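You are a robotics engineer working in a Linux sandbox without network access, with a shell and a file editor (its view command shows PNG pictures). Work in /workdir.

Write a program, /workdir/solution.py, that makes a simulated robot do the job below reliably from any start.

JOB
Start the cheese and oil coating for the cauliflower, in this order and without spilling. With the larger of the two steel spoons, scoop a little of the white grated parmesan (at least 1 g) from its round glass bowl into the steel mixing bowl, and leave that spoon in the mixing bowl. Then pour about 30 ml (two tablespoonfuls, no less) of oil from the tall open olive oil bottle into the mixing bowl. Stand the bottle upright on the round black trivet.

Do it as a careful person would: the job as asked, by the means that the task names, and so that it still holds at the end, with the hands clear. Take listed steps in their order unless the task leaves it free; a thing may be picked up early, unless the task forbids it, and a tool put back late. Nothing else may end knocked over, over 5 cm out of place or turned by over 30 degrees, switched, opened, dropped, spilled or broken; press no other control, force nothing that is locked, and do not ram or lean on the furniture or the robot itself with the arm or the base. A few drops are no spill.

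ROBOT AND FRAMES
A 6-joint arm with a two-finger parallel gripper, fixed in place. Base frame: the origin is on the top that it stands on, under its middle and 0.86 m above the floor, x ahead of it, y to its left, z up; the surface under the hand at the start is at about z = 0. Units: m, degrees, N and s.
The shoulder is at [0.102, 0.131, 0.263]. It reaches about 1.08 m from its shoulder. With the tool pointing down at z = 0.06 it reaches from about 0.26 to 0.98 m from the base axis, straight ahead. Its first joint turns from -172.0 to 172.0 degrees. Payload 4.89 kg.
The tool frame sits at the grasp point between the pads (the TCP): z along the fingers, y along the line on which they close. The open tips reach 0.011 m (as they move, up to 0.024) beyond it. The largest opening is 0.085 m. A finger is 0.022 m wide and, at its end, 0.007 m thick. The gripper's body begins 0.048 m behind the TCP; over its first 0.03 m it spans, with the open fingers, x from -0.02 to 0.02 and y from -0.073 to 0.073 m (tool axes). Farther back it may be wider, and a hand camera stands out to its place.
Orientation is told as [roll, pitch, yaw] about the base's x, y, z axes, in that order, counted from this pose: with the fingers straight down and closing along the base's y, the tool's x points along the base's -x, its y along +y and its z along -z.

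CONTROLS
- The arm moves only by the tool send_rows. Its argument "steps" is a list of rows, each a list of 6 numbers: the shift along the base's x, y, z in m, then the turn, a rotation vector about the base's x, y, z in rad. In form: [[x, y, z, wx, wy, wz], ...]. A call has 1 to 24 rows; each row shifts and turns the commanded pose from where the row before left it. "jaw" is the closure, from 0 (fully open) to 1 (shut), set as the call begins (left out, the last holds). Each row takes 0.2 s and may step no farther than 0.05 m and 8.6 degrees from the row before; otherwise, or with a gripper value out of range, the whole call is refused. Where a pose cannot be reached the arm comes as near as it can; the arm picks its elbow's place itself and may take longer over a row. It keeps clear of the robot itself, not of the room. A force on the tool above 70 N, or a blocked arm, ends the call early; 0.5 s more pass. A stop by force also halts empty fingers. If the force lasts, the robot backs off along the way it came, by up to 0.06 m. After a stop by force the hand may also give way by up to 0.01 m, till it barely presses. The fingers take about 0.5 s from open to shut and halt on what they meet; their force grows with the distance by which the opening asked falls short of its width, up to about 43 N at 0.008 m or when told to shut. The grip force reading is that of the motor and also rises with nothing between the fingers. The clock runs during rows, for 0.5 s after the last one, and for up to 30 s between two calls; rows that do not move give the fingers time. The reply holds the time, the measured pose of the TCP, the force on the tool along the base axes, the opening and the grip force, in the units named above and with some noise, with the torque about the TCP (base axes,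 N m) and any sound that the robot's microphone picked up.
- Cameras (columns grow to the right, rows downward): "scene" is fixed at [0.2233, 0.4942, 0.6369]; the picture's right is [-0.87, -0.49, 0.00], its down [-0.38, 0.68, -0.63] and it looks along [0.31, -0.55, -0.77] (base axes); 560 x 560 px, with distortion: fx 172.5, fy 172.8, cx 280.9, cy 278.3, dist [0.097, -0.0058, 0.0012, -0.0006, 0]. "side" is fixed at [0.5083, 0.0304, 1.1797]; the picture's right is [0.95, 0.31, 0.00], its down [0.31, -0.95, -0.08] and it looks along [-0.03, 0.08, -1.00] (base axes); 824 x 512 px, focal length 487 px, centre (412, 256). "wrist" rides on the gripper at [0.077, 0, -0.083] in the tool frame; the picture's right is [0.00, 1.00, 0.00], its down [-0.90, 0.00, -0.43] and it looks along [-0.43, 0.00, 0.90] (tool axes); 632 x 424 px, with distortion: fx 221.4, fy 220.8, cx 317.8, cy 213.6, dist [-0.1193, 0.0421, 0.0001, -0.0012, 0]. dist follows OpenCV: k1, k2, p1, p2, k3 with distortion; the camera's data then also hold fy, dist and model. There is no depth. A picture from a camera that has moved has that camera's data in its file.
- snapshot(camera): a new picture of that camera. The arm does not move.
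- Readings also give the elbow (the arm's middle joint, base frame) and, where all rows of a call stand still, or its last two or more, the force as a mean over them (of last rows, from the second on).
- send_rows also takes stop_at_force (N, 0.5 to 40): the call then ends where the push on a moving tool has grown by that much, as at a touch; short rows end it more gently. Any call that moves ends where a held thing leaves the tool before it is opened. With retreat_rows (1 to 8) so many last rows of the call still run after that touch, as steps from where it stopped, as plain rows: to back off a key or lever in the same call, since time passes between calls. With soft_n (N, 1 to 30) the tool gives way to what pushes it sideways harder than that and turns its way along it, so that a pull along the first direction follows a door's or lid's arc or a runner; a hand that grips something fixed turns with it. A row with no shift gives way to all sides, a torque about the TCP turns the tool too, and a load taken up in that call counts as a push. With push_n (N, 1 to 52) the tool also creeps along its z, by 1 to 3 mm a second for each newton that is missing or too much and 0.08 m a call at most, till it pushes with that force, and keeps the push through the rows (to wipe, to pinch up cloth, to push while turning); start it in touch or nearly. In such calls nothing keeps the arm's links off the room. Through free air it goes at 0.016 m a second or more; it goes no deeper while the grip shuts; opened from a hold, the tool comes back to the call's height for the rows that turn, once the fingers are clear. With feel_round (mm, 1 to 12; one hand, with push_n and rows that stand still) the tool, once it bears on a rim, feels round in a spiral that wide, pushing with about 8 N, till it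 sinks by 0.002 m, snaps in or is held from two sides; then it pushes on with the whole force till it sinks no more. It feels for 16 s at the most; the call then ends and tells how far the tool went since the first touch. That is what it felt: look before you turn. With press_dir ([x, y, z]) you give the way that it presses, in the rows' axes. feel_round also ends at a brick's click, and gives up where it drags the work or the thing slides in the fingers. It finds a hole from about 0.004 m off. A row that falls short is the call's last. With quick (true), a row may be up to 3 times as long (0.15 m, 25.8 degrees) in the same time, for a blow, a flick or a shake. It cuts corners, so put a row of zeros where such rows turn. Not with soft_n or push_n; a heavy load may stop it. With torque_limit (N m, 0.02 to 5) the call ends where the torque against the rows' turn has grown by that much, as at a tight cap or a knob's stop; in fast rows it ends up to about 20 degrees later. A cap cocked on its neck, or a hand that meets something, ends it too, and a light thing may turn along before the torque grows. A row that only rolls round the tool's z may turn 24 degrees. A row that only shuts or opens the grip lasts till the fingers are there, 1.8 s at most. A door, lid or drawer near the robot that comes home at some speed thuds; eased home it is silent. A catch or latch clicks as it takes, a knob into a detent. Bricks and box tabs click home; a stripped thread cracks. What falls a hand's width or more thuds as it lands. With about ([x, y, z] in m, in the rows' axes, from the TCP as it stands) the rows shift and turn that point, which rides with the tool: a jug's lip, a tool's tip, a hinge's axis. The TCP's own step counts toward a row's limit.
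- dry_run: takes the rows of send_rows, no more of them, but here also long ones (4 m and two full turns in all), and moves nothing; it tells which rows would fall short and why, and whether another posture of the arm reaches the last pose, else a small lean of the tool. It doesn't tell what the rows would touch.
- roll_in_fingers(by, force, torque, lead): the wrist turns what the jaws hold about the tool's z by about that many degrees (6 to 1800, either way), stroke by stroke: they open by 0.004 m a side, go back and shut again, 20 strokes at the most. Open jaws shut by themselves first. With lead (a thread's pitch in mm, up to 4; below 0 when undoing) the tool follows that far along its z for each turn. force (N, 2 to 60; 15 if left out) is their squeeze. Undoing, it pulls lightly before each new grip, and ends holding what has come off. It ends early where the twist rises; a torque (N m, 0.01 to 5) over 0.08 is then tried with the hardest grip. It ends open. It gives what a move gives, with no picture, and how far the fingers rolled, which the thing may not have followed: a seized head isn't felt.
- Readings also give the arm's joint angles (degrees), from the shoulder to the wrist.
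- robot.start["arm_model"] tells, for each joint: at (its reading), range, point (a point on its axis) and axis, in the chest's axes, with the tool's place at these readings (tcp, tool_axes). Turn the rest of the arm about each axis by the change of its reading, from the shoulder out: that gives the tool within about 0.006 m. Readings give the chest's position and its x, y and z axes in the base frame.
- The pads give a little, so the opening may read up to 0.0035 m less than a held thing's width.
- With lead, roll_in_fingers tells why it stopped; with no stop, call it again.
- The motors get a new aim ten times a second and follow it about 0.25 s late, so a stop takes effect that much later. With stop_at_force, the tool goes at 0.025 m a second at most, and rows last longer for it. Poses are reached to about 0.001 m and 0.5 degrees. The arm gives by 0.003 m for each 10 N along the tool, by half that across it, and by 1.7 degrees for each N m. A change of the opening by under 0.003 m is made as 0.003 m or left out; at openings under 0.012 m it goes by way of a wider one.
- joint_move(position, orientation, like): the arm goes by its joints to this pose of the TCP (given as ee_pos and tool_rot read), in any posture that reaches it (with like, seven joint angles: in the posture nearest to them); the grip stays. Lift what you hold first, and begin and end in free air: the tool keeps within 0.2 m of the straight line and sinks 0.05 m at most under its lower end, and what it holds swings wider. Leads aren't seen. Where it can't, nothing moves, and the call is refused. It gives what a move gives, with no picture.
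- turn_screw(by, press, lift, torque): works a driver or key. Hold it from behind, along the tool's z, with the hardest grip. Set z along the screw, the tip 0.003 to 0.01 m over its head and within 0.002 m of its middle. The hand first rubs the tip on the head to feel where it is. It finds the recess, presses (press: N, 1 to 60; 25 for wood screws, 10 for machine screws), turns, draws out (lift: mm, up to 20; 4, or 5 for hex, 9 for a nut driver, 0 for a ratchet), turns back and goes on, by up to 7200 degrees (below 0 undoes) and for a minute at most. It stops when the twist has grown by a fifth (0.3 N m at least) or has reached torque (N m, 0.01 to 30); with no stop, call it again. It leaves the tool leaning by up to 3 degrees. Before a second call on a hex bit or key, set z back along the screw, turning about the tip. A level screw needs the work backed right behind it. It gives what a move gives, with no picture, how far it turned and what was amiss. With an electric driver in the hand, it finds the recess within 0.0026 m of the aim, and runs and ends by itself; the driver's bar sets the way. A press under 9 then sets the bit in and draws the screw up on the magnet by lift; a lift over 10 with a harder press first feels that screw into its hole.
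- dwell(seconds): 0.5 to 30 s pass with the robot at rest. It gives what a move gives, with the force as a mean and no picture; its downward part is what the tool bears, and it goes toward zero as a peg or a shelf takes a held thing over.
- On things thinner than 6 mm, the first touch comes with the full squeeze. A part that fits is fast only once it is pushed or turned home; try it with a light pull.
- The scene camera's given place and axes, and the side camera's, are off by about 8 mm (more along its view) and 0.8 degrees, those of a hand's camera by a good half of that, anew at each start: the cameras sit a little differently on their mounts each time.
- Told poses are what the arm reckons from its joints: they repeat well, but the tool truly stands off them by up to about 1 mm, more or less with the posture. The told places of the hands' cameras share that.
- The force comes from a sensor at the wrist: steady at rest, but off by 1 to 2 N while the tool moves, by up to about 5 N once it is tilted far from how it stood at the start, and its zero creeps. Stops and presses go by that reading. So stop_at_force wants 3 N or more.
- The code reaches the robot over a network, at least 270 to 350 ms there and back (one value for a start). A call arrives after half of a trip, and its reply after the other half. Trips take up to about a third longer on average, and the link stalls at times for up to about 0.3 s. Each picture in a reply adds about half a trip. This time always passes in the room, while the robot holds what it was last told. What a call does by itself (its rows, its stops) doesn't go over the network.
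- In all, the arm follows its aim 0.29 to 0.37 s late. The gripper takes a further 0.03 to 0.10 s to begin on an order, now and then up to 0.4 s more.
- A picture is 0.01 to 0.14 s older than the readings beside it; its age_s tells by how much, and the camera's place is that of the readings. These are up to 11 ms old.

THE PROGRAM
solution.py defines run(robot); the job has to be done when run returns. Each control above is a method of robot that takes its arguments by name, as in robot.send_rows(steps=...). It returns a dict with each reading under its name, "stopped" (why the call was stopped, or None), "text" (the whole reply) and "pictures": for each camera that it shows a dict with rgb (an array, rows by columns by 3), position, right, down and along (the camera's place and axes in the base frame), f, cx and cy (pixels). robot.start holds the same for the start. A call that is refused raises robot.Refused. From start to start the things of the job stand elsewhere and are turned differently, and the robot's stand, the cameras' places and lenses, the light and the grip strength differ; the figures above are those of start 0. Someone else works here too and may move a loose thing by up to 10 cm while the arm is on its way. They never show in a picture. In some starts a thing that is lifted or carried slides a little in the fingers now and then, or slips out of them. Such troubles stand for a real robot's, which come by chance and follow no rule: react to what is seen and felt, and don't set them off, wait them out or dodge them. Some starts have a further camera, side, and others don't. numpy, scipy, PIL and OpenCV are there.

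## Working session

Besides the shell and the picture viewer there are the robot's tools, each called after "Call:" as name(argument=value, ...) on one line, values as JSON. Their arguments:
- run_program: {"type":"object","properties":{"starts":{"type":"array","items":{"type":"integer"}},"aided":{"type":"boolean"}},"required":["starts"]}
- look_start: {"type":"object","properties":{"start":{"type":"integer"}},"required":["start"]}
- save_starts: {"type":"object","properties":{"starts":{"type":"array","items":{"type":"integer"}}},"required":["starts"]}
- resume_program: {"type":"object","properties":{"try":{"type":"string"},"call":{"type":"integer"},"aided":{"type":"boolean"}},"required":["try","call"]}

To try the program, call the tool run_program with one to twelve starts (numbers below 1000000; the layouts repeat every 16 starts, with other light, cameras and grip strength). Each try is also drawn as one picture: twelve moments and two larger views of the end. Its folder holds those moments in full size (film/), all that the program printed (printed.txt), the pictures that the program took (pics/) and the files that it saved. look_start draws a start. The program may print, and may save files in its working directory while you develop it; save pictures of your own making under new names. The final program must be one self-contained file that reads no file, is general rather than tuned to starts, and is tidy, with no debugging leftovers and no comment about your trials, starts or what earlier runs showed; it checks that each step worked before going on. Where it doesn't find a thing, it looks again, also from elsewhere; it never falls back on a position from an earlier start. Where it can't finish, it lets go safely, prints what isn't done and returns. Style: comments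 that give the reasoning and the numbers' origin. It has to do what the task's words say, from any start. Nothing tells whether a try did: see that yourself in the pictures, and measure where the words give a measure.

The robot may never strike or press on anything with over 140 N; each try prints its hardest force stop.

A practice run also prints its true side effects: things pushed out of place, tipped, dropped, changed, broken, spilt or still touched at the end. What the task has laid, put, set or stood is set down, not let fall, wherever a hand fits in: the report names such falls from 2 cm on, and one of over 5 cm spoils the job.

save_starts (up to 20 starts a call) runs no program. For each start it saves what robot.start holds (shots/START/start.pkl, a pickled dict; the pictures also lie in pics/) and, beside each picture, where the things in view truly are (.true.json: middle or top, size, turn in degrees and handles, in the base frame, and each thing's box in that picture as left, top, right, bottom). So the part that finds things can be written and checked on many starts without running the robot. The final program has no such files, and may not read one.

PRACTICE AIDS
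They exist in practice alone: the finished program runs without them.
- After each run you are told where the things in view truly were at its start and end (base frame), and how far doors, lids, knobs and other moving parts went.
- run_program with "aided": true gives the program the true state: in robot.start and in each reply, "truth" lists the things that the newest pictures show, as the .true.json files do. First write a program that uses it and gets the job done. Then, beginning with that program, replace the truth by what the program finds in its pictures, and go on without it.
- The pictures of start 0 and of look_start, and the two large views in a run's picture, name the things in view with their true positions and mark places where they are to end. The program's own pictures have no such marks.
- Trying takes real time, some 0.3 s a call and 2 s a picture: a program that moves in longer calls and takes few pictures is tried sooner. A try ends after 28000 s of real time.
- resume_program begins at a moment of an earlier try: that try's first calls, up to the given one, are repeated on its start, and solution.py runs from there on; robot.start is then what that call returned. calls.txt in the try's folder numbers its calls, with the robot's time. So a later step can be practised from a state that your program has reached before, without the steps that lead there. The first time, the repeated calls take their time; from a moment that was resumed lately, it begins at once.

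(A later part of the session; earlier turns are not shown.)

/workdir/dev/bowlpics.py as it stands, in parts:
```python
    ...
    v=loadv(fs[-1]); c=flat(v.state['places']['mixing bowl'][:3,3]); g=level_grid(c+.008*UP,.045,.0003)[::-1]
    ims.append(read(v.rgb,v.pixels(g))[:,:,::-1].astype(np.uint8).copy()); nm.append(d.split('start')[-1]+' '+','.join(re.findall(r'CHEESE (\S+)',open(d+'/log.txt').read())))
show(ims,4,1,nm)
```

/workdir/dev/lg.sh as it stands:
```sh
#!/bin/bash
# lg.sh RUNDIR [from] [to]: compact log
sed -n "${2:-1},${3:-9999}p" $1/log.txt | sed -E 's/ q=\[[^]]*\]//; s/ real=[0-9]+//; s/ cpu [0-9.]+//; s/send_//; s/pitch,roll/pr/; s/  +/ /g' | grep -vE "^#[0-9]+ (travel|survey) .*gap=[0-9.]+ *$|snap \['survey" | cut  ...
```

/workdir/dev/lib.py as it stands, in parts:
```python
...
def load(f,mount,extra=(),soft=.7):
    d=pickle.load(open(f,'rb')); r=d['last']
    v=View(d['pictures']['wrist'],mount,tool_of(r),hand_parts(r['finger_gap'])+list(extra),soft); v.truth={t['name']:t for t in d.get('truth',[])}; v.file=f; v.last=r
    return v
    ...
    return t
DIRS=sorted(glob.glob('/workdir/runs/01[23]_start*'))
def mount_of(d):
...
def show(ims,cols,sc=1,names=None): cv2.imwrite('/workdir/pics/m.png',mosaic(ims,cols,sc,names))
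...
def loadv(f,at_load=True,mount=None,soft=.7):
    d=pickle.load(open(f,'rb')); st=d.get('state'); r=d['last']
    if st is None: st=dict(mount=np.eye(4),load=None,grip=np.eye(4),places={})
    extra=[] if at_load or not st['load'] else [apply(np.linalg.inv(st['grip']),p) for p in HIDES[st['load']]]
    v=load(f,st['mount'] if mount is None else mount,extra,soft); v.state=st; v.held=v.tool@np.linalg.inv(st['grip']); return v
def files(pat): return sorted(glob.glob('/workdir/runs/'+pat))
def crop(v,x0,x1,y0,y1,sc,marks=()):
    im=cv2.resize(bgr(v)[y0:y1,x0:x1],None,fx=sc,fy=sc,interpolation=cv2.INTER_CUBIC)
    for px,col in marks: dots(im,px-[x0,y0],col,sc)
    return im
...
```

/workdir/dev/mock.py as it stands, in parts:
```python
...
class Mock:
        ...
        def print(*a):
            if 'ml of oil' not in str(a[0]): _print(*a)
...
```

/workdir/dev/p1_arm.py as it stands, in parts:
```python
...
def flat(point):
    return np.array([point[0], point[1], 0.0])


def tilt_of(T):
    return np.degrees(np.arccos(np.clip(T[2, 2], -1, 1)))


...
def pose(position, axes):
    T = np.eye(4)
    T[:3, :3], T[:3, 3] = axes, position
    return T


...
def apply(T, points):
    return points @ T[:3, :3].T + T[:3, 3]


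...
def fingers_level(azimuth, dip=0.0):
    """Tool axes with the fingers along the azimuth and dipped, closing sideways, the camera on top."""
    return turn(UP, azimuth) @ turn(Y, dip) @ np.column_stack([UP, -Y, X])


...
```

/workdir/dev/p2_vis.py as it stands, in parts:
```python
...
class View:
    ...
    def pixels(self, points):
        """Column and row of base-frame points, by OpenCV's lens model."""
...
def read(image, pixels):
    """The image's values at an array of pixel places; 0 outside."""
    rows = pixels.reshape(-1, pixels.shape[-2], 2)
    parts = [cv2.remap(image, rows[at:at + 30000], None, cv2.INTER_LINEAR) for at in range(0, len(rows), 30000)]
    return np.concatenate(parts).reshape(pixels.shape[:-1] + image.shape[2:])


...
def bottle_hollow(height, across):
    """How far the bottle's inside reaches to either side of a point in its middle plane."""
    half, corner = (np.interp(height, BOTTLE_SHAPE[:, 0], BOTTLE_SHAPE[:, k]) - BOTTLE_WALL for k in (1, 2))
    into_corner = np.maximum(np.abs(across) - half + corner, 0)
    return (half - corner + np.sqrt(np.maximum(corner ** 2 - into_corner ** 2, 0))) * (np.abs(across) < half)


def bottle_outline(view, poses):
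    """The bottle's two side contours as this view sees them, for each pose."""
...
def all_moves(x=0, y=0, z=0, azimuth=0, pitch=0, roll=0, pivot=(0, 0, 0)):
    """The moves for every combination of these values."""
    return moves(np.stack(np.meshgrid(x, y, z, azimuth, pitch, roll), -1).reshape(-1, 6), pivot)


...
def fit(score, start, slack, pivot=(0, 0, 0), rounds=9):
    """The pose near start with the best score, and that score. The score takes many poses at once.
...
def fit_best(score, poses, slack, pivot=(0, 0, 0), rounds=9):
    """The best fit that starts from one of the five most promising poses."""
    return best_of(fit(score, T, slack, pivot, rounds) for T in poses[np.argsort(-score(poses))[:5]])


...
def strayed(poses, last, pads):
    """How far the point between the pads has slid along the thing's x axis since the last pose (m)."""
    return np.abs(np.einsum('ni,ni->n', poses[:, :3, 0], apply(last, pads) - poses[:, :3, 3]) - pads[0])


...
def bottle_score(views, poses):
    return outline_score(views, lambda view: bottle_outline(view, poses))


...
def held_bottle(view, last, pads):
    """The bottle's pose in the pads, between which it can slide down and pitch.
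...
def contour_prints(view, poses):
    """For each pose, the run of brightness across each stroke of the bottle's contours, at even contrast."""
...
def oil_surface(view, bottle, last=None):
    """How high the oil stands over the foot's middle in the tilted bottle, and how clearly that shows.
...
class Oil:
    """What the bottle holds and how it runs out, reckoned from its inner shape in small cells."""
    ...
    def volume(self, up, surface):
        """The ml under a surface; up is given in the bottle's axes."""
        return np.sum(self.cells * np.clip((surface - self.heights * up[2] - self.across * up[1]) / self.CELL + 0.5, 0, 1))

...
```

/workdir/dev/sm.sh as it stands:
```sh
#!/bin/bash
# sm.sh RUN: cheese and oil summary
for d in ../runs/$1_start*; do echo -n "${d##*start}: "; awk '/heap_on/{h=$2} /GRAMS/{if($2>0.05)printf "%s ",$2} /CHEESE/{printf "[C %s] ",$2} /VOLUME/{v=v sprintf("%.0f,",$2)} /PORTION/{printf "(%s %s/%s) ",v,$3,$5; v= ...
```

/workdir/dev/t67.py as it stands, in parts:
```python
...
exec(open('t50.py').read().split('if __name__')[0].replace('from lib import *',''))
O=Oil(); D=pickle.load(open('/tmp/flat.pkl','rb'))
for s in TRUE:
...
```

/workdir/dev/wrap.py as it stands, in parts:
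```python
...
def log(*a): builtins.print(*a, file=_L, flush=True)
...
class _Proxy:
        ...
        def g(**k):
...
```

Call:
run_program(starts=[268,269,270,271,272,273,274,275,276,277,278,279], aided=true)

```text
start 268: the program ran to its end; ended at 182 s after 98 calls; force stops 0; side effects: spilled 38 ml or g; something was spilt; picture: runs/021_start268/film.png
truly, at the start (base frame, m): spoon middle [0.68, 0.001, 0.009], turned -23.0 degrees; parmesan bowl middle [0.188, 0.353, 0.022], turned 1.0 degrees; small mixing bowl middle [0.391, -0.103, 0.039], turned 122.0 degrees; olive oil bottle middle [0.852, 0.194, 0.144], turned -104.0 degrees; trivet middle [0.66, 0.19, 0.009], turned 0.0 degrees; seasoning dish middle [0.468, 0.132, 0.012], turned -1.0 degrees; pepper dish middle [0.348, 0.138, 0.012], turned 0.0 degrees; salt dish middle [0.24, 0.14, 0.012], turned -1.0 degrees; glass oil cup middle [0.451, 0.328, 0.022], turned 0.0 degrees
truly, at the end (base frame, m): spoon middle [0.68, 0.001, 0.009], turned -23.0 degrees; parmesan bowl middle [0.188, 0.353, 0.022], turned 1.0 degrees; small mixing bowl middle [0.391, -0.103, 0.039], turned 122.0 degrees; olive oil bottle middle [0.848, 0.194, 0.144], turned -98.0 degrees; trivet middle [0.66, 0.19, 0.009], turned 0.0 degrees; teaspoon middle [0.83, 0.125, 0.007], turned 4.0 degrees; garlic dish middle [0.587, 0.326, 0.012], turned -3.0 degrees; whisk middle [0.965, 0.23, 0.023], turned 92.0 degrees; seasoning dish middle [0.468, 0.132, 0.012], turned -1.0 degrees; glass oil cup middle [0.451, 0.328, 0.022], turned 0.0 degrees; lid middle [0.86, -0.05, 0.01], turned 0.0 degrees; pastry brush middle [1.035, 0.22, 0.006], turned 88.0 degrees; potted succulent middle [0.716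, 0.598, 0.071], turned 0.0 degrees; pepper dish middle [0.348, 0.138, 0.012], turned 0.0 degrees; butter pat middle [0.335, 0.332, 0.016]; wooden spoon middle [1.105, 0.22, 0.008], turned 91.0 degrees
measured 36.3
Stopped: done. Not done: cheese into the bowl, spoon left in the bowl, oil into the bowl, bottle on the trivet.

start 269: the program ran to its end; ended at 180 s after 102 calls; force stops 0; side effects: spilled 43 ml or g; something was spilt; picture: runs/021_start269/film.png
truly, at the start (base frame, m): spoon middle [0.357, -0.52, 0.009], turned -136.0 degrees; parmesan bowl middle [0.386, 0.109, 0.022], turned -42.0 degrees; small mixing bowl middle [0.208, -0.311, 0.039], turned 166.0 degrees; olive oil bottle middle [0.751, -0.423, 0.144], turned -43.0 degrees; trivet middle [0.521, -0.364, 0.009], turned 49.0 degrees; glass oil cup middle [0.551, -0.086, 0.022], turned -45.0 degrees; butter pat middle [0.47, 0.031, 0.022]; butter pat middle [0.472, -0.002, 0.016]; butter bowl middle [0.459, 0.008, 0.021], turned -45.0 degrees; butter pat middle [0.442, 0.008, 0.011]; garlic dish middle [0.645, -0.184, 0.012], turned -47.0 degrees; pepper dish middle [0.344, -0.149, 0.012], turned -45.0 degrees; seasoning dish middle [0.424, -0.238, 0.012], turned -46.0 degrees
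truly, at the end (base frame, m): spoon middle [0.357, -0.52, 0.009], turned -136.0 degrees; parmesan bowl middle [0.386, 0.109, 0.022], turned -42.0 degrees; small mixing bowl middle [0.208, -0.311, 0.039], turned 166.0 degrees; olive oil bottle middle [0.753, -0.423, 0.144], turned -48.0 degrees; trivet middle [0.521, -0.364, 0.009], turned 49.0 degrees; garlic dish middle [0.645, -0.184, 0.012], turned -47.0 degrees; teaspoon middle [0.675, -0.498, 0.007], turned -41.0 degrees; seasoning dish middle [0.424, -0.238, 0.012], turned -46.0 degrees; glass oil cup middle [0.551, -0.086, 0.022], turned -45.0 degrees; whisk middle [0.845, -0.519, 0.023], turned 47.0 degrees; lid middle [0.573, -0.643, 0.01], turned -45.0 degrees; potted succulent middle [0.929, -0.083, 0.071], turned -45.0 degrees; pastry brush middle [0.888, -0.576, 0.006], turned 43.0 degrees; pepper dish middle [0.344, -0.149, 0.012], turned -45.0 degrees; butter pat middle [0.472, -0.002, 0.016]; butter bowl middle [0.459, 0.008, 0.021], turned -45.0 degrees
truly, parts that move: dial turns from 0 (shut) to 355 (open) degrees: 0 at the start, 0 to 0 on the way, 0 at the end
measured 42.7
Stopped: done. Not done: cheese into the bowl, spoon left in the bowl, oil into the bowl, bottle on the trivet.

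start 270: the program ran to its end; ended at 219 s after 120 calls; force stops 0; side effects: spilled 41 ml or g; something was spilt; picture: runs/021_start270/film.png
truly, at the start (base frame, m): spoon middle [0.687, -0.581, 0.009], turned 139.0 degrees; parmesan bowl middle [0.695, -0.073, 0.022], turned -45.0 degrees; small mixing bowl middle [0.458, -0.516, 0.039], turned -142.0 degrees; olive oil bottle middle [0.719, -0.798, 0.144], turned 115.0 degrees; trivet middle [0.919, -0.509, 0.009], turned -45.0 degrees; cauliflower middle [0.581, 0.021, 0.052], turned -45.0 degrees; butter pat middle [0.788, -0.146, 0.022]; butter bowl middle [0.777, -0.169, 0.021], turned -45.0 degrees; butter pat middle [0.761, -0.168, 0.011]; butter pat middle [0.79, -0.179, 0.016]
truly, at the end (base frame, m): spoon middle [0.687, -0.581, 0.009], turned 139.0 degrees; parmesan bowl middle [0.695, -0.073, 0.022], turned -45.0 degrees; small mixing bowl middle [0.458, -0.516, 0.039], turned -142.0 degrees; olive oil bottle middle [0.717, -0.796, 0.144], turned 124.0 degrees; trivet middle [0.919, -0.509, 0.009], turned -45.0 degrees; seasoning dish middle [0.743, -0.415, 0.012], turned -46.0 degrees; lid middle [0.891, -0.82, 0.01], turned -45.0 degrees; pepper dish middle [0.662, -0.326, 0.012], turned -45.0 degrees; teaspoon middle [0.993, -0.675, 0.007], turned -41.0 degrees
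measured 36.9
Stopped: done. Not done: cheese into the bowl, spoon left in the bowl, oil into the bowl, bottle on the trivet.

start 271: the program ran to its end; ended at 182 s after 98 calls; force stops 0; side effects: spilled 34 ml or g; something was spilt; picture: runs/021_start271/film.png
truly, at the start (base frame, m): spoon middle [0.603, 0.026, 0.009], turned 27.0 degrees; parmesan bowl middle [0.193, 0.34, 0.022], turned 0.0 degrees; small mixing bowl middle [0.386, -0.054, 0.039], turned -1.0 degrees; olive oil bottle middle [0.863, 0.039, 0.144], turned 17.0 degrees; trivet middle [0.66, 0.19, 0.009], turned 0.0 degrees
truly, at the end (base frame, m): spoon middle [0.603, 0.026, 0.009], turned 27.0 degrees; parmesan bowl middle [0.193, 0.34, 0.022], turned 0.0 degrees; small mixing bowl middle [0.386, -0.054, 0.039], turned -1.0 degrees; olive oil bottle middle [0.862, 0.04, 0.144], turned 16.0 degrees; trivet middle [0.66, 0.19, 0.009], turned 0.0 degrees; lid middle [0.86, -0.05, 0.01], turned 0.0 degrees; teaspoon middle [0.83, 0.125, 0.007], turned 4.0 degrees; seasoning dish middle [0.468, 0.132, 0.012], turned -1.0 degrees; whisk middle [0.965, 0.23, 0.023], turned 92.0 degrees; garlic dish middle [0.587, 0.326, 0.012], turned -3.0 degrees; pastry brush middle [1.035, 0.22, 0.006], turned 88.0 degrees; pepper dish middle [0.348, 0.138, 0.012], turned 0.0 degrees
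measured 35.7
Stopped: done. Not done: cheese into the bowl, spoon left in the bowl, oil into the bowl, bottle on the trivet.

start 272: the program ran to its end; ended at 168 s after 90 calls; force stops 0; side effects: spilled 35 ml or g; something was spilt; picture: runs/021_start272/film.png
truly, at the start (base frame, m): spoon middle [0.63, -0.067, 0.009], turned -167.0 degrees; parmesan bowl middle [0.193, 0.34, 0.022], turned 0.0 degrees; small mixing bowl middle [0.411, -0.087, 0.039], turned -88.0 degrees; olive oil bottle middle [0.868, -0.128, 0.144], turned -15.0 degrees; trivet middle [0.65, 0.171, 0.009], turned -89.0 degrees; seasoning dish middle [0.468, 0.132, 0.012], turned -1.0 degrees; pepper dish middle [0.348, 0.138, 0.012], turned 0.0 degrees
truly, at the end (base frame, m): spoon middle [0.63, -0.067, 0.009], turned -167.0 degrees; parmesan bowl middle [0.193, 0.34, 0.022], turned 0.0 degrees; small mixing bowl middle [0.411, -0.087, 0.039], turned -88.0 degrees; olive oil bottle middle [0.866, -0.129, 0.144], turned -14.0 degrees; trivet middle [0.65, 0.171, 0.009], turned -89.0 degrees; lid middle [0.86, -0.05, 0.01], turned 0.0 degrees; teaspoon middle [0.83, 0.125, 0.007], turned 4.0 degrees; seasoning dish middle [0.468, 0.132, 0.012], turned -1.0 degrees; whisk middle [0.965, 0.23, 0.023], turned 92.0 degrees
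measured 36.3
Stopped: done. Not done: cheese into the bowl, spoon left in the bowl, oil into the bowl, bottle on the trivet.

start 273: the program ran to its end; ended at 194 s after 105 calls; force stops 0; side effects: spilled 43 ml or g; something was spilt; picture: runs/021_start273/film.png
truly, at the start (base frame, m): spoon middle [0.376, -0.484, 0.009], turned -54.0 degrees; parmesan bowl middle [0.377, 0.103, 0.022], turned -45.0 degrees; small mixing bowl middle [0.21, -0.305, 0.039], turned -33.0 degrees; olive oil bottle middle [0.659, -0.671, 0.144], turned -125.0 degrees; trivet middle [0.533, -0.329, 0.009], turned -46.0 degrees
truly, at the end (base frame, m): spoon middle [0.376, -0.484, 0.009], turned -54.0 degrees; parmesan bowl middle [0.377, 0.103, 0.022], turned -45.0 degrees; small mixing bowl middle [0.21, -0.305, 0.039], turned -33.0 degrees; olive oil bottle middle [0.657, -0.669, 0.144], turned -121.0 degrees; trivet middle [0.533, -0.329, 0.009], turned -46.0 degrees; lid middle [0.573, -0.643, 0.01], turned -45.0 degrees; teaspoon middle [0.675, -0.498, 0.007], turned -41.0 degrees; whisk middle [0.845, -0.519, 0.023], turned 47.0 degrees; pastry brush middle [0.888, -0.576, 0.006], turned 43.0 degrees; seasoning dish middle [0.424, -0.238, 0.012], turned -46.0 degrees
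truly, parts that move: dial turns from 0 (shut) to 355 (open) degrees: 0 at the start, 0 to 0 on the way, 0 at the end
measured 37.3
Stopped: done. Not done: cheese into the bowl, spoon left in the bowl, oil into the bowl, bottle on the trivet.

start 274: the program ran to its end; ended at 171 s after 96 calls; force stops 0; side effects: spilled 42 ml or g; something was spilt; picture: runs/021_start274/film.png
truly, at the start (base frame, m): spoon middle [0.544, -0.626, 0.009], turned -9.0 degrees; parmesan bowl middle [0.624, -0.003, 0.022], turned -45.0 degrees; small mixing bowl middle [0.457, -0.372, 0.039], turned 106.0 degrees; olive oil bottle middle [0.781, -0.69, 0.144], turned 121.0 degrees; trivet middle [0.779, -0.429, 0.009], turned 46.0 degrees; cauliflower middle [0.51, 0.092, 0.052], turned -45.0 degrees; butter pat middle [0.718, -0.075, 0.022]; butter bowl middle [0.706, -0.098, 0.021], turned -45.0 degrees; butter pat middle [0.69, -0.097, 0.011]; salt dish middle [0.517, -0.177, 0.012], turned -46.0 degrees; butter pat middle [0.72, -0.108, 0.016]; pepper dish middle [0.591, -0.255, 0.012], turned -45.0 degrees
truly, at the end (base frame, m): spoon middle [0.544, -0.626, 0.009], turned -9.0 degrees; parmesan bowl middle [0.624, -0.003, 0.022], turned -45.0 degrees; small mixing bowl middle [0.457, -0.372, 0.039], turned 106.0 degrees; olive oil bottle middle [0.782, -0.691, 0.144], turned 123.0 degrees; trivet middle [0.779, -0.429, 0.009], turned 46.0 degrees; lid middle [0.821, -0.749, 0.01], turned -45.0 degrees; seasoning dish middle [0.672, -0.344, 0.012], turned -46.0 degrees; teaspoon middle [0.923, -0.604, 0.007], turned -41.0 degrees; pepper dish middle [0.591, -0.255, 0.012], turned -45.0 degrees; garlic dish middle [0.893,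 -0.29, 0.012], turned -47.0 degrees; whisk middle [1.093, -0.625, 0.023], turned 47.0 degrees; glass oil cup middle [0.799, -0.192, 0.022], turned -45.0 degrees
measured 35.4
Stopped: done. Not done: cheese into the bowl, spoon left in the bowl, oil into the bowl, bottle on the trivet.

start 275: the program ran to its end; ended at 180 s after 98 calls; force stops 0; side effects: spilled 60 ml or g; something was spilt; picture: runs/021_start275/film.png
truly, at the start (base frame, m): spoon middle [0.908, -0.067, 0.009], turned -124.0 degrees; parmesan bowl middle [0.493, 0.39, 0.022], turned 0.0 degrees; small mixing bowl middle [0.658, -0.027, 0.039], turned -74.0 degrees; olive oil bottle middle [1.06, 0.032, 0.144], turned 116.0 degrees; trivet middle [0.916, 0.211, 0.009], turned -99.0 degrees
truly, at the end (base frame, m): spoon middle [0.908, -0.067, 0.009], turned -124.0 degrees; parmesan bowl middle [0.493, 0.39, 0.022], turned 0.0 degrees; small mixing bowl middle [0.658, -0.027, 0.039], turned -74.0 degrees; olive oil bottle middle [1.057, 0.029, 0.144], turned 116.0 degrees; trivet middle [0.916, 0.211, 0.009], turned -99.0 degrees; lid middle [1.16, 0.0, 0.01], turned 0.0 degrees; seasoning dish middle [0.768, 0.182, 0.012], turned -1.0 degrees; teaspoon middle [1.13, 0.175, 0.007], turned 4.0 degrees; pepper dish middle [0.648, 0.188, 0.012], turned 0.0 degrees; garlic dish middle [0.887, 0.376, 0.012], turned -3.0 degrees
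measured 37.7
Stopped: done. Not done: cheese into the bowl, spoon left in the bowl, oil into the bowl, bottle on the trivet.

start 276: the program ran to its end; ended at 244 s after 130 calls; force stops 0; side effects: spilled 39 ml or g; something was spilt; picture: runs/021_start276/film.png
truly, at the start (base frame, m): spoon middle [0.585, -0.069, 0.009], turned 131.0 degrees; parmesan bowl middle [0.193, 0.34, 0.022], turned 0.0 degrees; small mixing bowl middle [0.368, -0.121, 0.039], turned 150.0 degrees; olive oil bottle middle [0.847, 0.051, 0.144], turned -124.0 degrees; trivet middle [0.66, 0.19, 0.009], turned 0.0 degrees; lid middle [0.86, -0.05, 0.01], turned 0.0 degrees
truly, at the end (base frame, m): spoon middle [0.585, -0.069, 0.009], turned 131.0 degrees; parmesan bowl middle [0.193, 0.34, 0.022], turned 0.0 degrees; small mixing bowl middle [0.368, -0.121, 0.039], turned 150.0 degrees; olive oil bottle middle [0.845, 0.053, 0.144], turned -123.0 degrees; trivet middle [0.66, 0.19, 0.009], turned 0.0 degrees; teaspoon middle [0.83, 0.125, 0.007], turned 4.0 degrees; lid middle [0.86, -0.05, 0.01], turned 0.0 degrees; garlic dish middle [0.587, 0.326, 0.012], turned -3.0 degrees; whisk middle [0.965, 0.23, 0.023], turned 92.0 degrees; seasoning dish middle [0.468, 0.132, 0.012], turned -1.0 degrees; pastry brush middle [1.035, 0.22, 0.006], turned 88.0 degrees; glass oil cup middle [0.451, 0.328, 0.022], turned 0.0 degrees; pepper dish middle [0.348, 0.138, 0.012], turned 0.0 degrees; wooden spoon middle [1.105, 0.22, 0.008], turned 91.0 degrees
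measured 36.0
Stopped: done. Not done: cheese into the bowl, spoon left in the bowl, oil into the bowl, bottle on the trivet.

start 277: the program ran to its end; ended at 163 s after 90 calls; force stops 0; side effects: spilled 37 ml or g; something was spilt; picture: runs/021_start277/film.png
truly, at the start (base frame, m): spoon middle [0.684, -0.072, 0.009], turned -80.0 degrees; parmesan bowl middle [0.193, 0.34, 0.022], turned 0.0 degrees; small mixing bowl middle [0.384, -0.039, 0.039], turned 8.0 degrees; olive oil bottle middle [0.853, 0.034, 0.144], turned 14.0 degrees; trivet middle [0.66, 0.19, 0.009], turned 0.0 degrees; butter pat middle [0.311, 0.354, 0.022]; butter bowl middle [0.319, 0.33, 0.021], turned 0.0 degrees; butter pat middle [0.335, 0.332, 0.016]; butter pat middle [0.307, 0.319, 0.011]; glass oil cup middle [0.451, 0.328, 0.022], turned 0.0 degrees; oven glove middle [0.239, 0.571, 0.014], turned 2.0 degrees; cauliflower middle [0.045, 0.326, 0.052], turned 0.0 degrees; pepper dish middle [0.348, 0.138, 0.012], turned 0.0 degrees; salt dish middle [0.24, 0.14, 0.012], turned -1.0 degrees
truly, at the end (base frame, m): spoon middle [0.684, -0.072, 0.009], turned -80.0 degrees; parmesan bowl middle [0.193, 0.34, 0.022], turned 0.0 degrees; small mixing bowl middle [0.384, -0.039, 0.039], turned 8.0 degrees; olive oil bottle middle [0.856, 0.035, 0.144], turned 17.0 degrees; trivet middle [0.66, 0.19, 0.009], turned 0.0 degrees; lid middle [0.86, -0.05, 0.01], turned 0.0 degrees; teaspoon middle [0.83, 0.125, 0.007], turned 4.0 degrees; seasoning dish middle [0.468, 0.132, 0.012], turned -1.0 degrees; whisk middle [0.965, 0.23, 0.023], turned 92.0 degrees; garlic dish middle [0.587, 0.326, 0.012], turned -3.0 degrees; pastry brush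 middle [1.035, 0.22, 0.006], turned 88.0 degrees; pepper dish middle [0.348, 0.138, 0.012], turned 0.0 degrees
measured 36.4
Stopped: done. Not done: cheese into the bowl, spoon left in the bowl, oil into the bowl, bottle on the trivet.

start 278: the program ran to its end; ended at 316 s after 182 calls; force stops 0; side effects: spilled 43 ml or g; something was spilt; picture: runs/021_start278/film.png
truly, at the start (base frame, m): spoon middle [0.597, -0.006, 0.009], turned -119.0 degrees; parmesan bowl middle [0.193, 0.34, 0.022], turned 0.0 degrees; small mixing bowl middle [0.383, -0.104, 0.039], turned -71.0 degrees; olive oil bottle middle [0.845, 0.032, 0.144], turned -105.0 degrees; trivet middle [0.66, 0.19, 0.009], turned 0.0 degrees
truly, at the end (base frame, m): spoon middle [0.597, -0.006, 0.009], turned -119.0 degrees; parmesan bowl middle [0.193, 0.34, 0.022], turned 0.0 degrees; small mixing bowl middle [0.383, -0.104, 0.039], turned -71.0 degrees; olive oil bottle middle [0.841, 0.032, 0.144], turned -102.0 degrees; trivet middle [0.66, 0.19, 0.009], turned 0.0 degrees; teaspoon middle [0.83, 0.125, 0.007], turned 4.0 degrees; lid middle [0.86, -0.05, 0.01], turned 0.0 degrees; seasoning dish middle [0.468, 0.132, 0.012], turned -1.0 degrees; whisk middle [0.965, 0.23, 0.023], turned 92.0 degrees; garlic dish middle [0.587, 0.326, 0.012], turned -3.0 degrees; glass oil cup middle [0.451, 0.328, 0.022], turned 0.0 degrees; pepper dish middle [0.348, 0.138, 0.012], turned 0.0 degrees; pastry brush middle [1.035, 0.22, 0.006], turned 88.0 degrees
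Trying again: the held thing slipped out of the fingers
Trying again: the fingers shut to 70 mm, which is not the bottle
Trying again: the fingers shut to 70 mm, which is not the bottle
measured 38.5
Stopped: done. Not done: cheese into the bowl, spoon left in the bowl, oil into the bowl, bottle on the trivet.

start 279: the program ran to its end; ended at 239 s after 133 calls; force stops 0; side effects: spilled 52 ml or g; something was spilt; picture: runs/021_start279/film.png
truly, at the start (base frame, m): spoon middle [0.7, -0.605, 0.009], turned -97.0 degrees; parmesan bowl middle [0.66, -0.038, 0.022], turned -45.0 degrees; small mixing bowl middle [0.448, -0.487, 0.039], turned 83.0 degrees; olive oil bottle middle [0.79, -0.723, 0.144], turned 108.0 degrees; trivet middle [0.884, -0.473, 0.009], turned -45.0 degrees; salt dish middle [0.552, -0.212, 0.012], turned -46.0 degrees
truly, at the end (base frame, m): spoon middle [0.7, -0.605, 0.009], turned -97.0 degrees; parmesan bowl middle [0.66, -0.038, 0.022], turned -45.0 degrees; small mixing bowl middle [0.448, -0.487, 0.039], turned 83.0 degrees; olive oil bottle middle [0.791, -0.721, 0.144], turned 124.0 degrees; trivet middle [0.884, -0.473, 0.009], turned -45.0 degrees; seasoning dish middle [0.707, -0.379, 0.012], turned -46.0 degrees; lid middle [0.856, -0.785, 0.01], turned -45.0 degrees; teaspoon middle [0.958, -0.64, 0.007], turned -41.0 degrees; pepper dish middle [0.627, -0.29, 0.012], turned -45.0 degrees; garlic dish middle [0.928, -0.325, 0.012], turned -47.0 degrees; glass oil cup middle [0.834, -0.228, 0.022], turned -45.0 degrees; whisk middle [1.128, -0.661, 0.023], turned 47.0 degrees
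measured 39.1
Stopped: done. Not done: cheese into the bowl, spoon left in the bowl, oil into the bowl, bottle on the trivet.
```

```bash
cd /workdir/dev; ./sm.sh 021
```

```text
268: (357,358,354,358,332,334,332, 25.3/20.0) (326,322,324, 6.9/9.5) (321,323,321, 4.0/4.3) ! ! => 36.3
269: (304,302,304,304,276,276,278, 26.6/20.0) (253,258,264,255,265,266,260,259,264, 16.1/8.6) ! ! => 42.7
270: (360,358,373,375,373,376,377,356,355,361, 17.2/20.0) (342,344,346, 13.8/15.6) (337,336,328,339,338,331,337,336,340, 6.0/5.3) ! ! => 36.9
271: (299,303,298,297,280,277,280, 20.9/20.0) (265,266,265, 11.6/12.8) (267,262,266, 3.2/4.1) ! ! => 35.7
272: (310,312,313,311,291,291,289, 21.3/20.0) (274,277,275, 15.0/12.5) ! ! => 36.3
273: (314,313,312,316,295,294,291,298,298,296, 15.6/20.0) (281,279,282, 17.6/16.8) (277,274,279, 4.1/4.0) ! ! => 37.3
274: (309,307,310,308,289,289,290, 18.4/20.0) (268,278,271,272,268,273, 17.0/14.7) ! ! => 35.4
275: (388,387,389,388,377,376,376, 12.7/20.0) (352,352,356, 21.7/19.0) (346,352,351, 3.2/4.0) ! ! => 37.7
276: (377,373,378,377,363,364,367, 10.4/20.0) (354,358,350,352,350,351, 15.5/20.0) (344,341,344,343,344,341, 7.8/9.1) (339,336,340,344,339,341,341,340,341, 2.3/4.0) ! ! => 36.0
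277: (291,294,292,297,272,269,273, 23.3/20.0) (257,256,264, 13.1/11.1) ! ! => 36.4
278: ! ! ! (327,325,323,326,316,316,317, 9.0/20.0) (299,303,304, 12.9/20.0) (295,297,294, 7.8/12.1) (283,284,287, 8.8/6.3) ! ! => 38.5
279: (302,301,301,304,275,286,285,284,287,284, 17.8/20.0) (260,272,277,274,279,275,279,281,279, 4.3/15.2) (261,267,258,249,258,259,266,262,256, 17.0/11.9) ! ! => 39.1
```

```bash
cd /workdir/dev; cat > t70.py <<'EOF'
from lib import *
ims=[];nm=[]
for s,idx in (('275',(1,3,4,7,12)),('279',(1,3,7,16,25))):
    fs=files('021_start%s/v*read*'%s)
    for i in idx:
        v=loadv(fs[i]); T=v.held; sf,sc=oil_surface(v,T); up=T[2,:3]; h=np.arange(.15,.2,.004); ac=(sf-up[2]*h)/up[1]; dp=-bottle_hollow(h,ac)
        px=v.pixels(apply(T,np.stack([dp,ac-dp*up[0]/up[1],h],-1))[None])
        c=v.pixels(apply(T,np.array([[[-.027,0,.18]]])))[0,0].astype(int); x0=int(np.clip(c[0]-150,0,332)); y0=int(np.clip(c[1]-170,0,84))
        v.rgb=np.clip(v.rgb*1.4,0,255); ims.append(crop(v,x0,x0+300,y0,y0+340,1,[(px,(0,0,255)),(v.pixels(bottle_outline(v,T[None])[0,:,0][None]),(0,255,0))])); nm.append('%s %d %.1f'%(s,i,tilt_of(T)))
show(ims,5,1,nm)
EOF
python3 t70.py; for s in 275 279; do ./lg.sh ../runs/021_start$s | grep -E "held_b|track|VOLUME|PORTION" | paste -sd' ' | sed -E 's/ (track|held)_bottle/\n\1/g; s/yaw [^ ]* //g; s/\[0?-?[0-9.]+ +-?[0-9.]+ +[0-9.]+ ?\] err/err/' | cut -c1-120 | awk 'NR<6||NR%3==0'; done
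```

```text
held 0.49 err=[ 1 -1 0] pr -1,-0/0 
held 0.51 [1.038 0.02 0.109] err=[ 0 -1 0] pr -1,-0/0 
held 0.54 [0.775 0.461 0.134] err=[1 0 0] pr -1,77/77  VOLUME 387.6 tilt 76.91 grip [ -0.3 1.1 120.3]  VOLUME 386.7 tilt
track 0.98 [0.776 0.458 0.135] err=[ 0 0 -1] pr -0,74/74  VOLUME 376.9 tilt 74.22 grip [ -0.3 1.1 119.9] 
track 0.95 [0.773 0.458 0.134] err=[ 1 -1 0] pr -2,75/75  VOLUME 375.8 tilt 74.97 grip [ -0.1 1.1 120.2] 
track 0.91 [0.774 0.459 0.135] err=[ 1 -1 0] pr -3,75/75  VOLUME 351.8 tilt 75.18 grip [ -0. 1. 120.4] 
track 0.97 [0.775 0.459 0.134] err=[ 1 -1 -1] pr -0,75/75  VOLUME 351.5 tilt 75.20 grip [ -0.4 1. 119.9] 

held 0.43 [ 0.788 -0.721 0.017] err=[-1 1 -2] pr 1,-0/0 
held 0.43 [ 0.774 -0.699 0.107] err=[-2 0 -2] pr -0,-0/0 
held 0.47 [ 0.744 -0.726 0.134] err=[0 1 1] pr 1,-77/76  VOLUME 301.9 tilt 76.70 grip [ -0.8 0.5 120.2]  VOLUME 301.2 ti
track 0.68 [ 0.743 -0.727 0.135] err=[0 1 1] pr -4,-77/77  VOLUME 275.1 tilt 76.61 grip [ -1.2 0.4 119.7] 
track 0.94 [ 0.74 -0.728 0.134] err=[-1 1 0] pr -1,-78/77  VOLUME 285.5 tilt 77.67 grip [ 0. 0.4 120.3] 
track 1.00 [ 0.74 -0.728 0.134] err=[-1 1 0] pr 1,-78/77  VOLUME 287.2 tilt 77.63 grip [ -0.4 0.4 120. ] 
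track 0.91 [ 0.741 -0.728 0.135] err=[-1 1 0] pr -1,-78/78  VOLUME 271.7 tilt 77.71 grip [ -0.5 0.1 120.3] 
track 0.94 [ 0.741 -0.728 0.135] err=[-1 1 0] pr 3,-77/77  VOLUME 279.1 tilt 77.50 grip [ -0.2 0.1 120.2] 
track 0.88 [ 0.741 -0.728 0.135] err=[-1 1 0] pr 4,-78/78  VOLUME 281.4 tilt 77.87 grip [ -0.7 0.2 120.1] 
track 0.89 [ 0.742 -0.727 0.135] err=[-1 1 0] pr 4,-78/77  VOLUME 267.3 tilt 77.57 grip [ -0.9 0.1 120.2] 
track 0.98 [ 0.741 -0.727 0.135] err=[-1 1 0] pr 1,-78/78  VOLUME 258.0 tilt 77.59 grip [ -0.8 0.1 120. ] 
track 0.97 [ 0.741 -0.727 0.135] err=[-1 1 0] pr 1,-78/78  VOLUME 261.8 tilt 77.63 grip [ -0.8 0.1 120.2] 
```

View /workdir/pics/m.png

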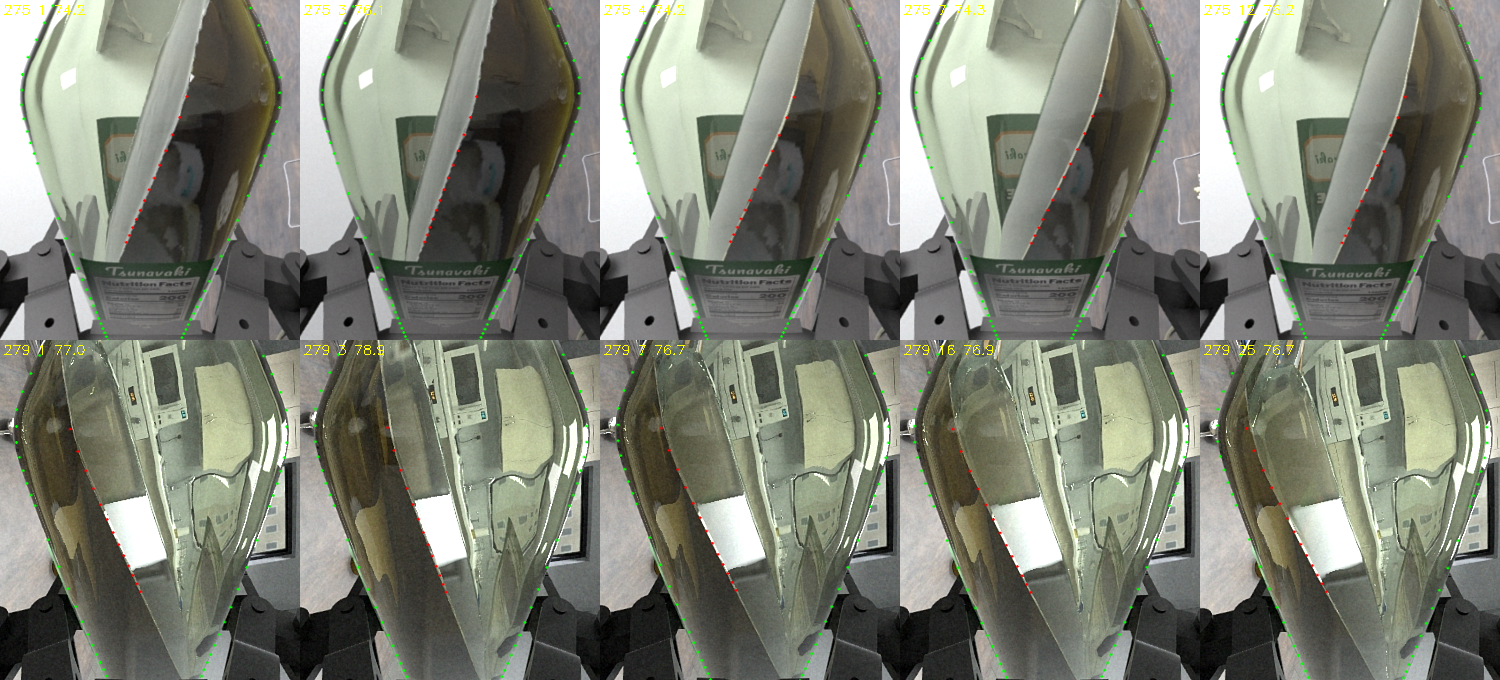

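```bash
cd /workdir/dev; cat > g0.py <<'EOF'
from lib import *
import re
TRUE={268:38,269:43,270:41,271:34,272:35,273:43,274:42,276:39,277:37,278:43,279:52}
T19={244:34,245:31,246:38,248:28,249:38,250:42,251:32,252:31,254:46,255:37}
def dataset():
    """start -> (truth, check file, [first 3], [last 3])"""
    out={}
    for s,t in TRUE.items():
        d='021_start%d'%s; fs=files(d+'/v*read*'); L=open('/workdir/runs/'+d+'/log.txt').read()
        n0=int(re.search(r'#(\d+) pour_portion ',L).group(1)); num=lambda f:int(f.split('/')[-1][1:4])
        out[s]=(t,files(d+'/v*check_bottle-pour_p*')[-1],[f for f in fs if num(f)<n0][-3:],fs[-3:])
    D=pickle.load(open('/tmp/flat.pkl','rb'))
    for s,t in T19.items():
        d={n:f for ss,n,f,T in D if ss==s}; out[s]=(t,d['A1'],[d['A%d'%k] for k in range(3)],[d['B%d'%k] for k in range(3)])
    return out
DS=dataset(); O=Oil()
def rep(name,E):
    E=np.array(E); m=np.median(E,1); print('%-14s'%name,' '.join('%+3.0f'%x for x in m),'| mean %.1f sd %.1f within %.1f'%(m.mean(),m.std(),np.median(np.ptp(E,axis=1))),flush=True)
EOF
cat > g1.py <<'EOF'
from g0 import *
def track(view,last,pads,prints,slack):
    score=lambda poses:(contour_prints(view,poses)*prints).sum((1,2))/(prints**2).sum()
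    slides=all_moves(x=np.arange(-3,4)/1000,z=np.arange(-10,5)/1000,pitch=(-3,-1.5,0,1.5,3),pivot=pads)
    return fit_best(score,last@slides,slack,pads)[0]
R={}
for s,(t,c,A,B) in DS.items():
    v=loadv(c,soft=1.2); g=v.state['grip']; T,_=held_bottle(v,v.held,g[:3,3]); G1=np.linalg.inv(T)@v.tool
    # square start: nominal spin and y
    e=Rotation.from_matrix(g[:3,:3]).as_matrix(); dip=np.degrees(np.arcsin(-g[2,2])); G0=pose([g[0,3],0,g[2,3]],fingers_level(0,dip)); last=v.tool@np.linalg.inv(G0)
    sc=lambda poses:bottle_score([v],poses)-10*strayed(poses,last,G0[:3,3])
    T2,_=fit(sc,last,[.001,.001,.002,0,1,0],G0[:3,3]); G2=np.linalg.inv(T2)@v.tool
    R[s]={}
    for name,G,slack in (('now',G1,[.0005,0,.0005,.5,.7,0]),('nospin',G2,[.0005,0,.0005,0,.7,0]),('nospin+y',G2,[.0005,.0003,.0005,0,.7,0]),('fixed',G2,None)):
        P=[]
        for fa,fb in zip(A,B):
            a,b=loadv(fa),loadv(fb); Ta=a.tool@np.linalg.inv(G); Tb=b.tool@np.linalg.inv(G)
            if slack: Tb=track(b,Tb,G[:3,3],contour_prints(a,Ta[None]),slack)
            P.append((Ta,Tb))
        R[s][name]=P
pickle.dump(R,open('/tmp/g1.pkl','wb'))
print(' '*14,*DS)
for name in R[268]:
    E=[]
    for s,(t,c,A,B) in DS.items():
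        e=[]
        for fa,fb,(Ta,Tb) in zip(A,B,R[s][name]):
            sa,_=oil_surface(loadv(fa),Ta); sb,_=oil_surface(loadv(fb),Tb,sa-.002); e.append(t-O.volume(Ta[2,:3],sa)+O.volume(Tb[2,:3],sb))
        E.append(e)
    rep(name,E)
EOF
timeout 570 python3 g1.py
```

```text
               268 269 270 271 272 273 274 276 277 278 279 244 245 246 248 249 250 251 252 254 255
now             +2  +3  +3  +1  -0  +5  +9  +2  +0  +4  +7  -0  -0  +1  -6  +3  +1  -0  -5  +5  +0 | mean 1.7 sd 3.4 within 4.5
nospin          +5  +5  +5  +2  -0  +2  +5  +2  +2  +5  +7  -0  +1  +2  -0  +3  +2  +1  -4  +4  +1 | mean 2.3 sd 2.4 within 3.3
nospin+y        +3  +3  +4  +3  +2  +3  +2  +4  +5  +4  +6  +2  +2  +1  -0  +2  +3  -1  -3  +6  +2 | mean 2.6 sd 2.2 within 1.6
fixed           +4  +5  +5  +3  +1  +3  +6  +2  +4  +4  +6  +1  -1  +2  -2  +3  +2  +1 -14 +12  +1 | mean 2.3 sd 4.6 within 3.6
```

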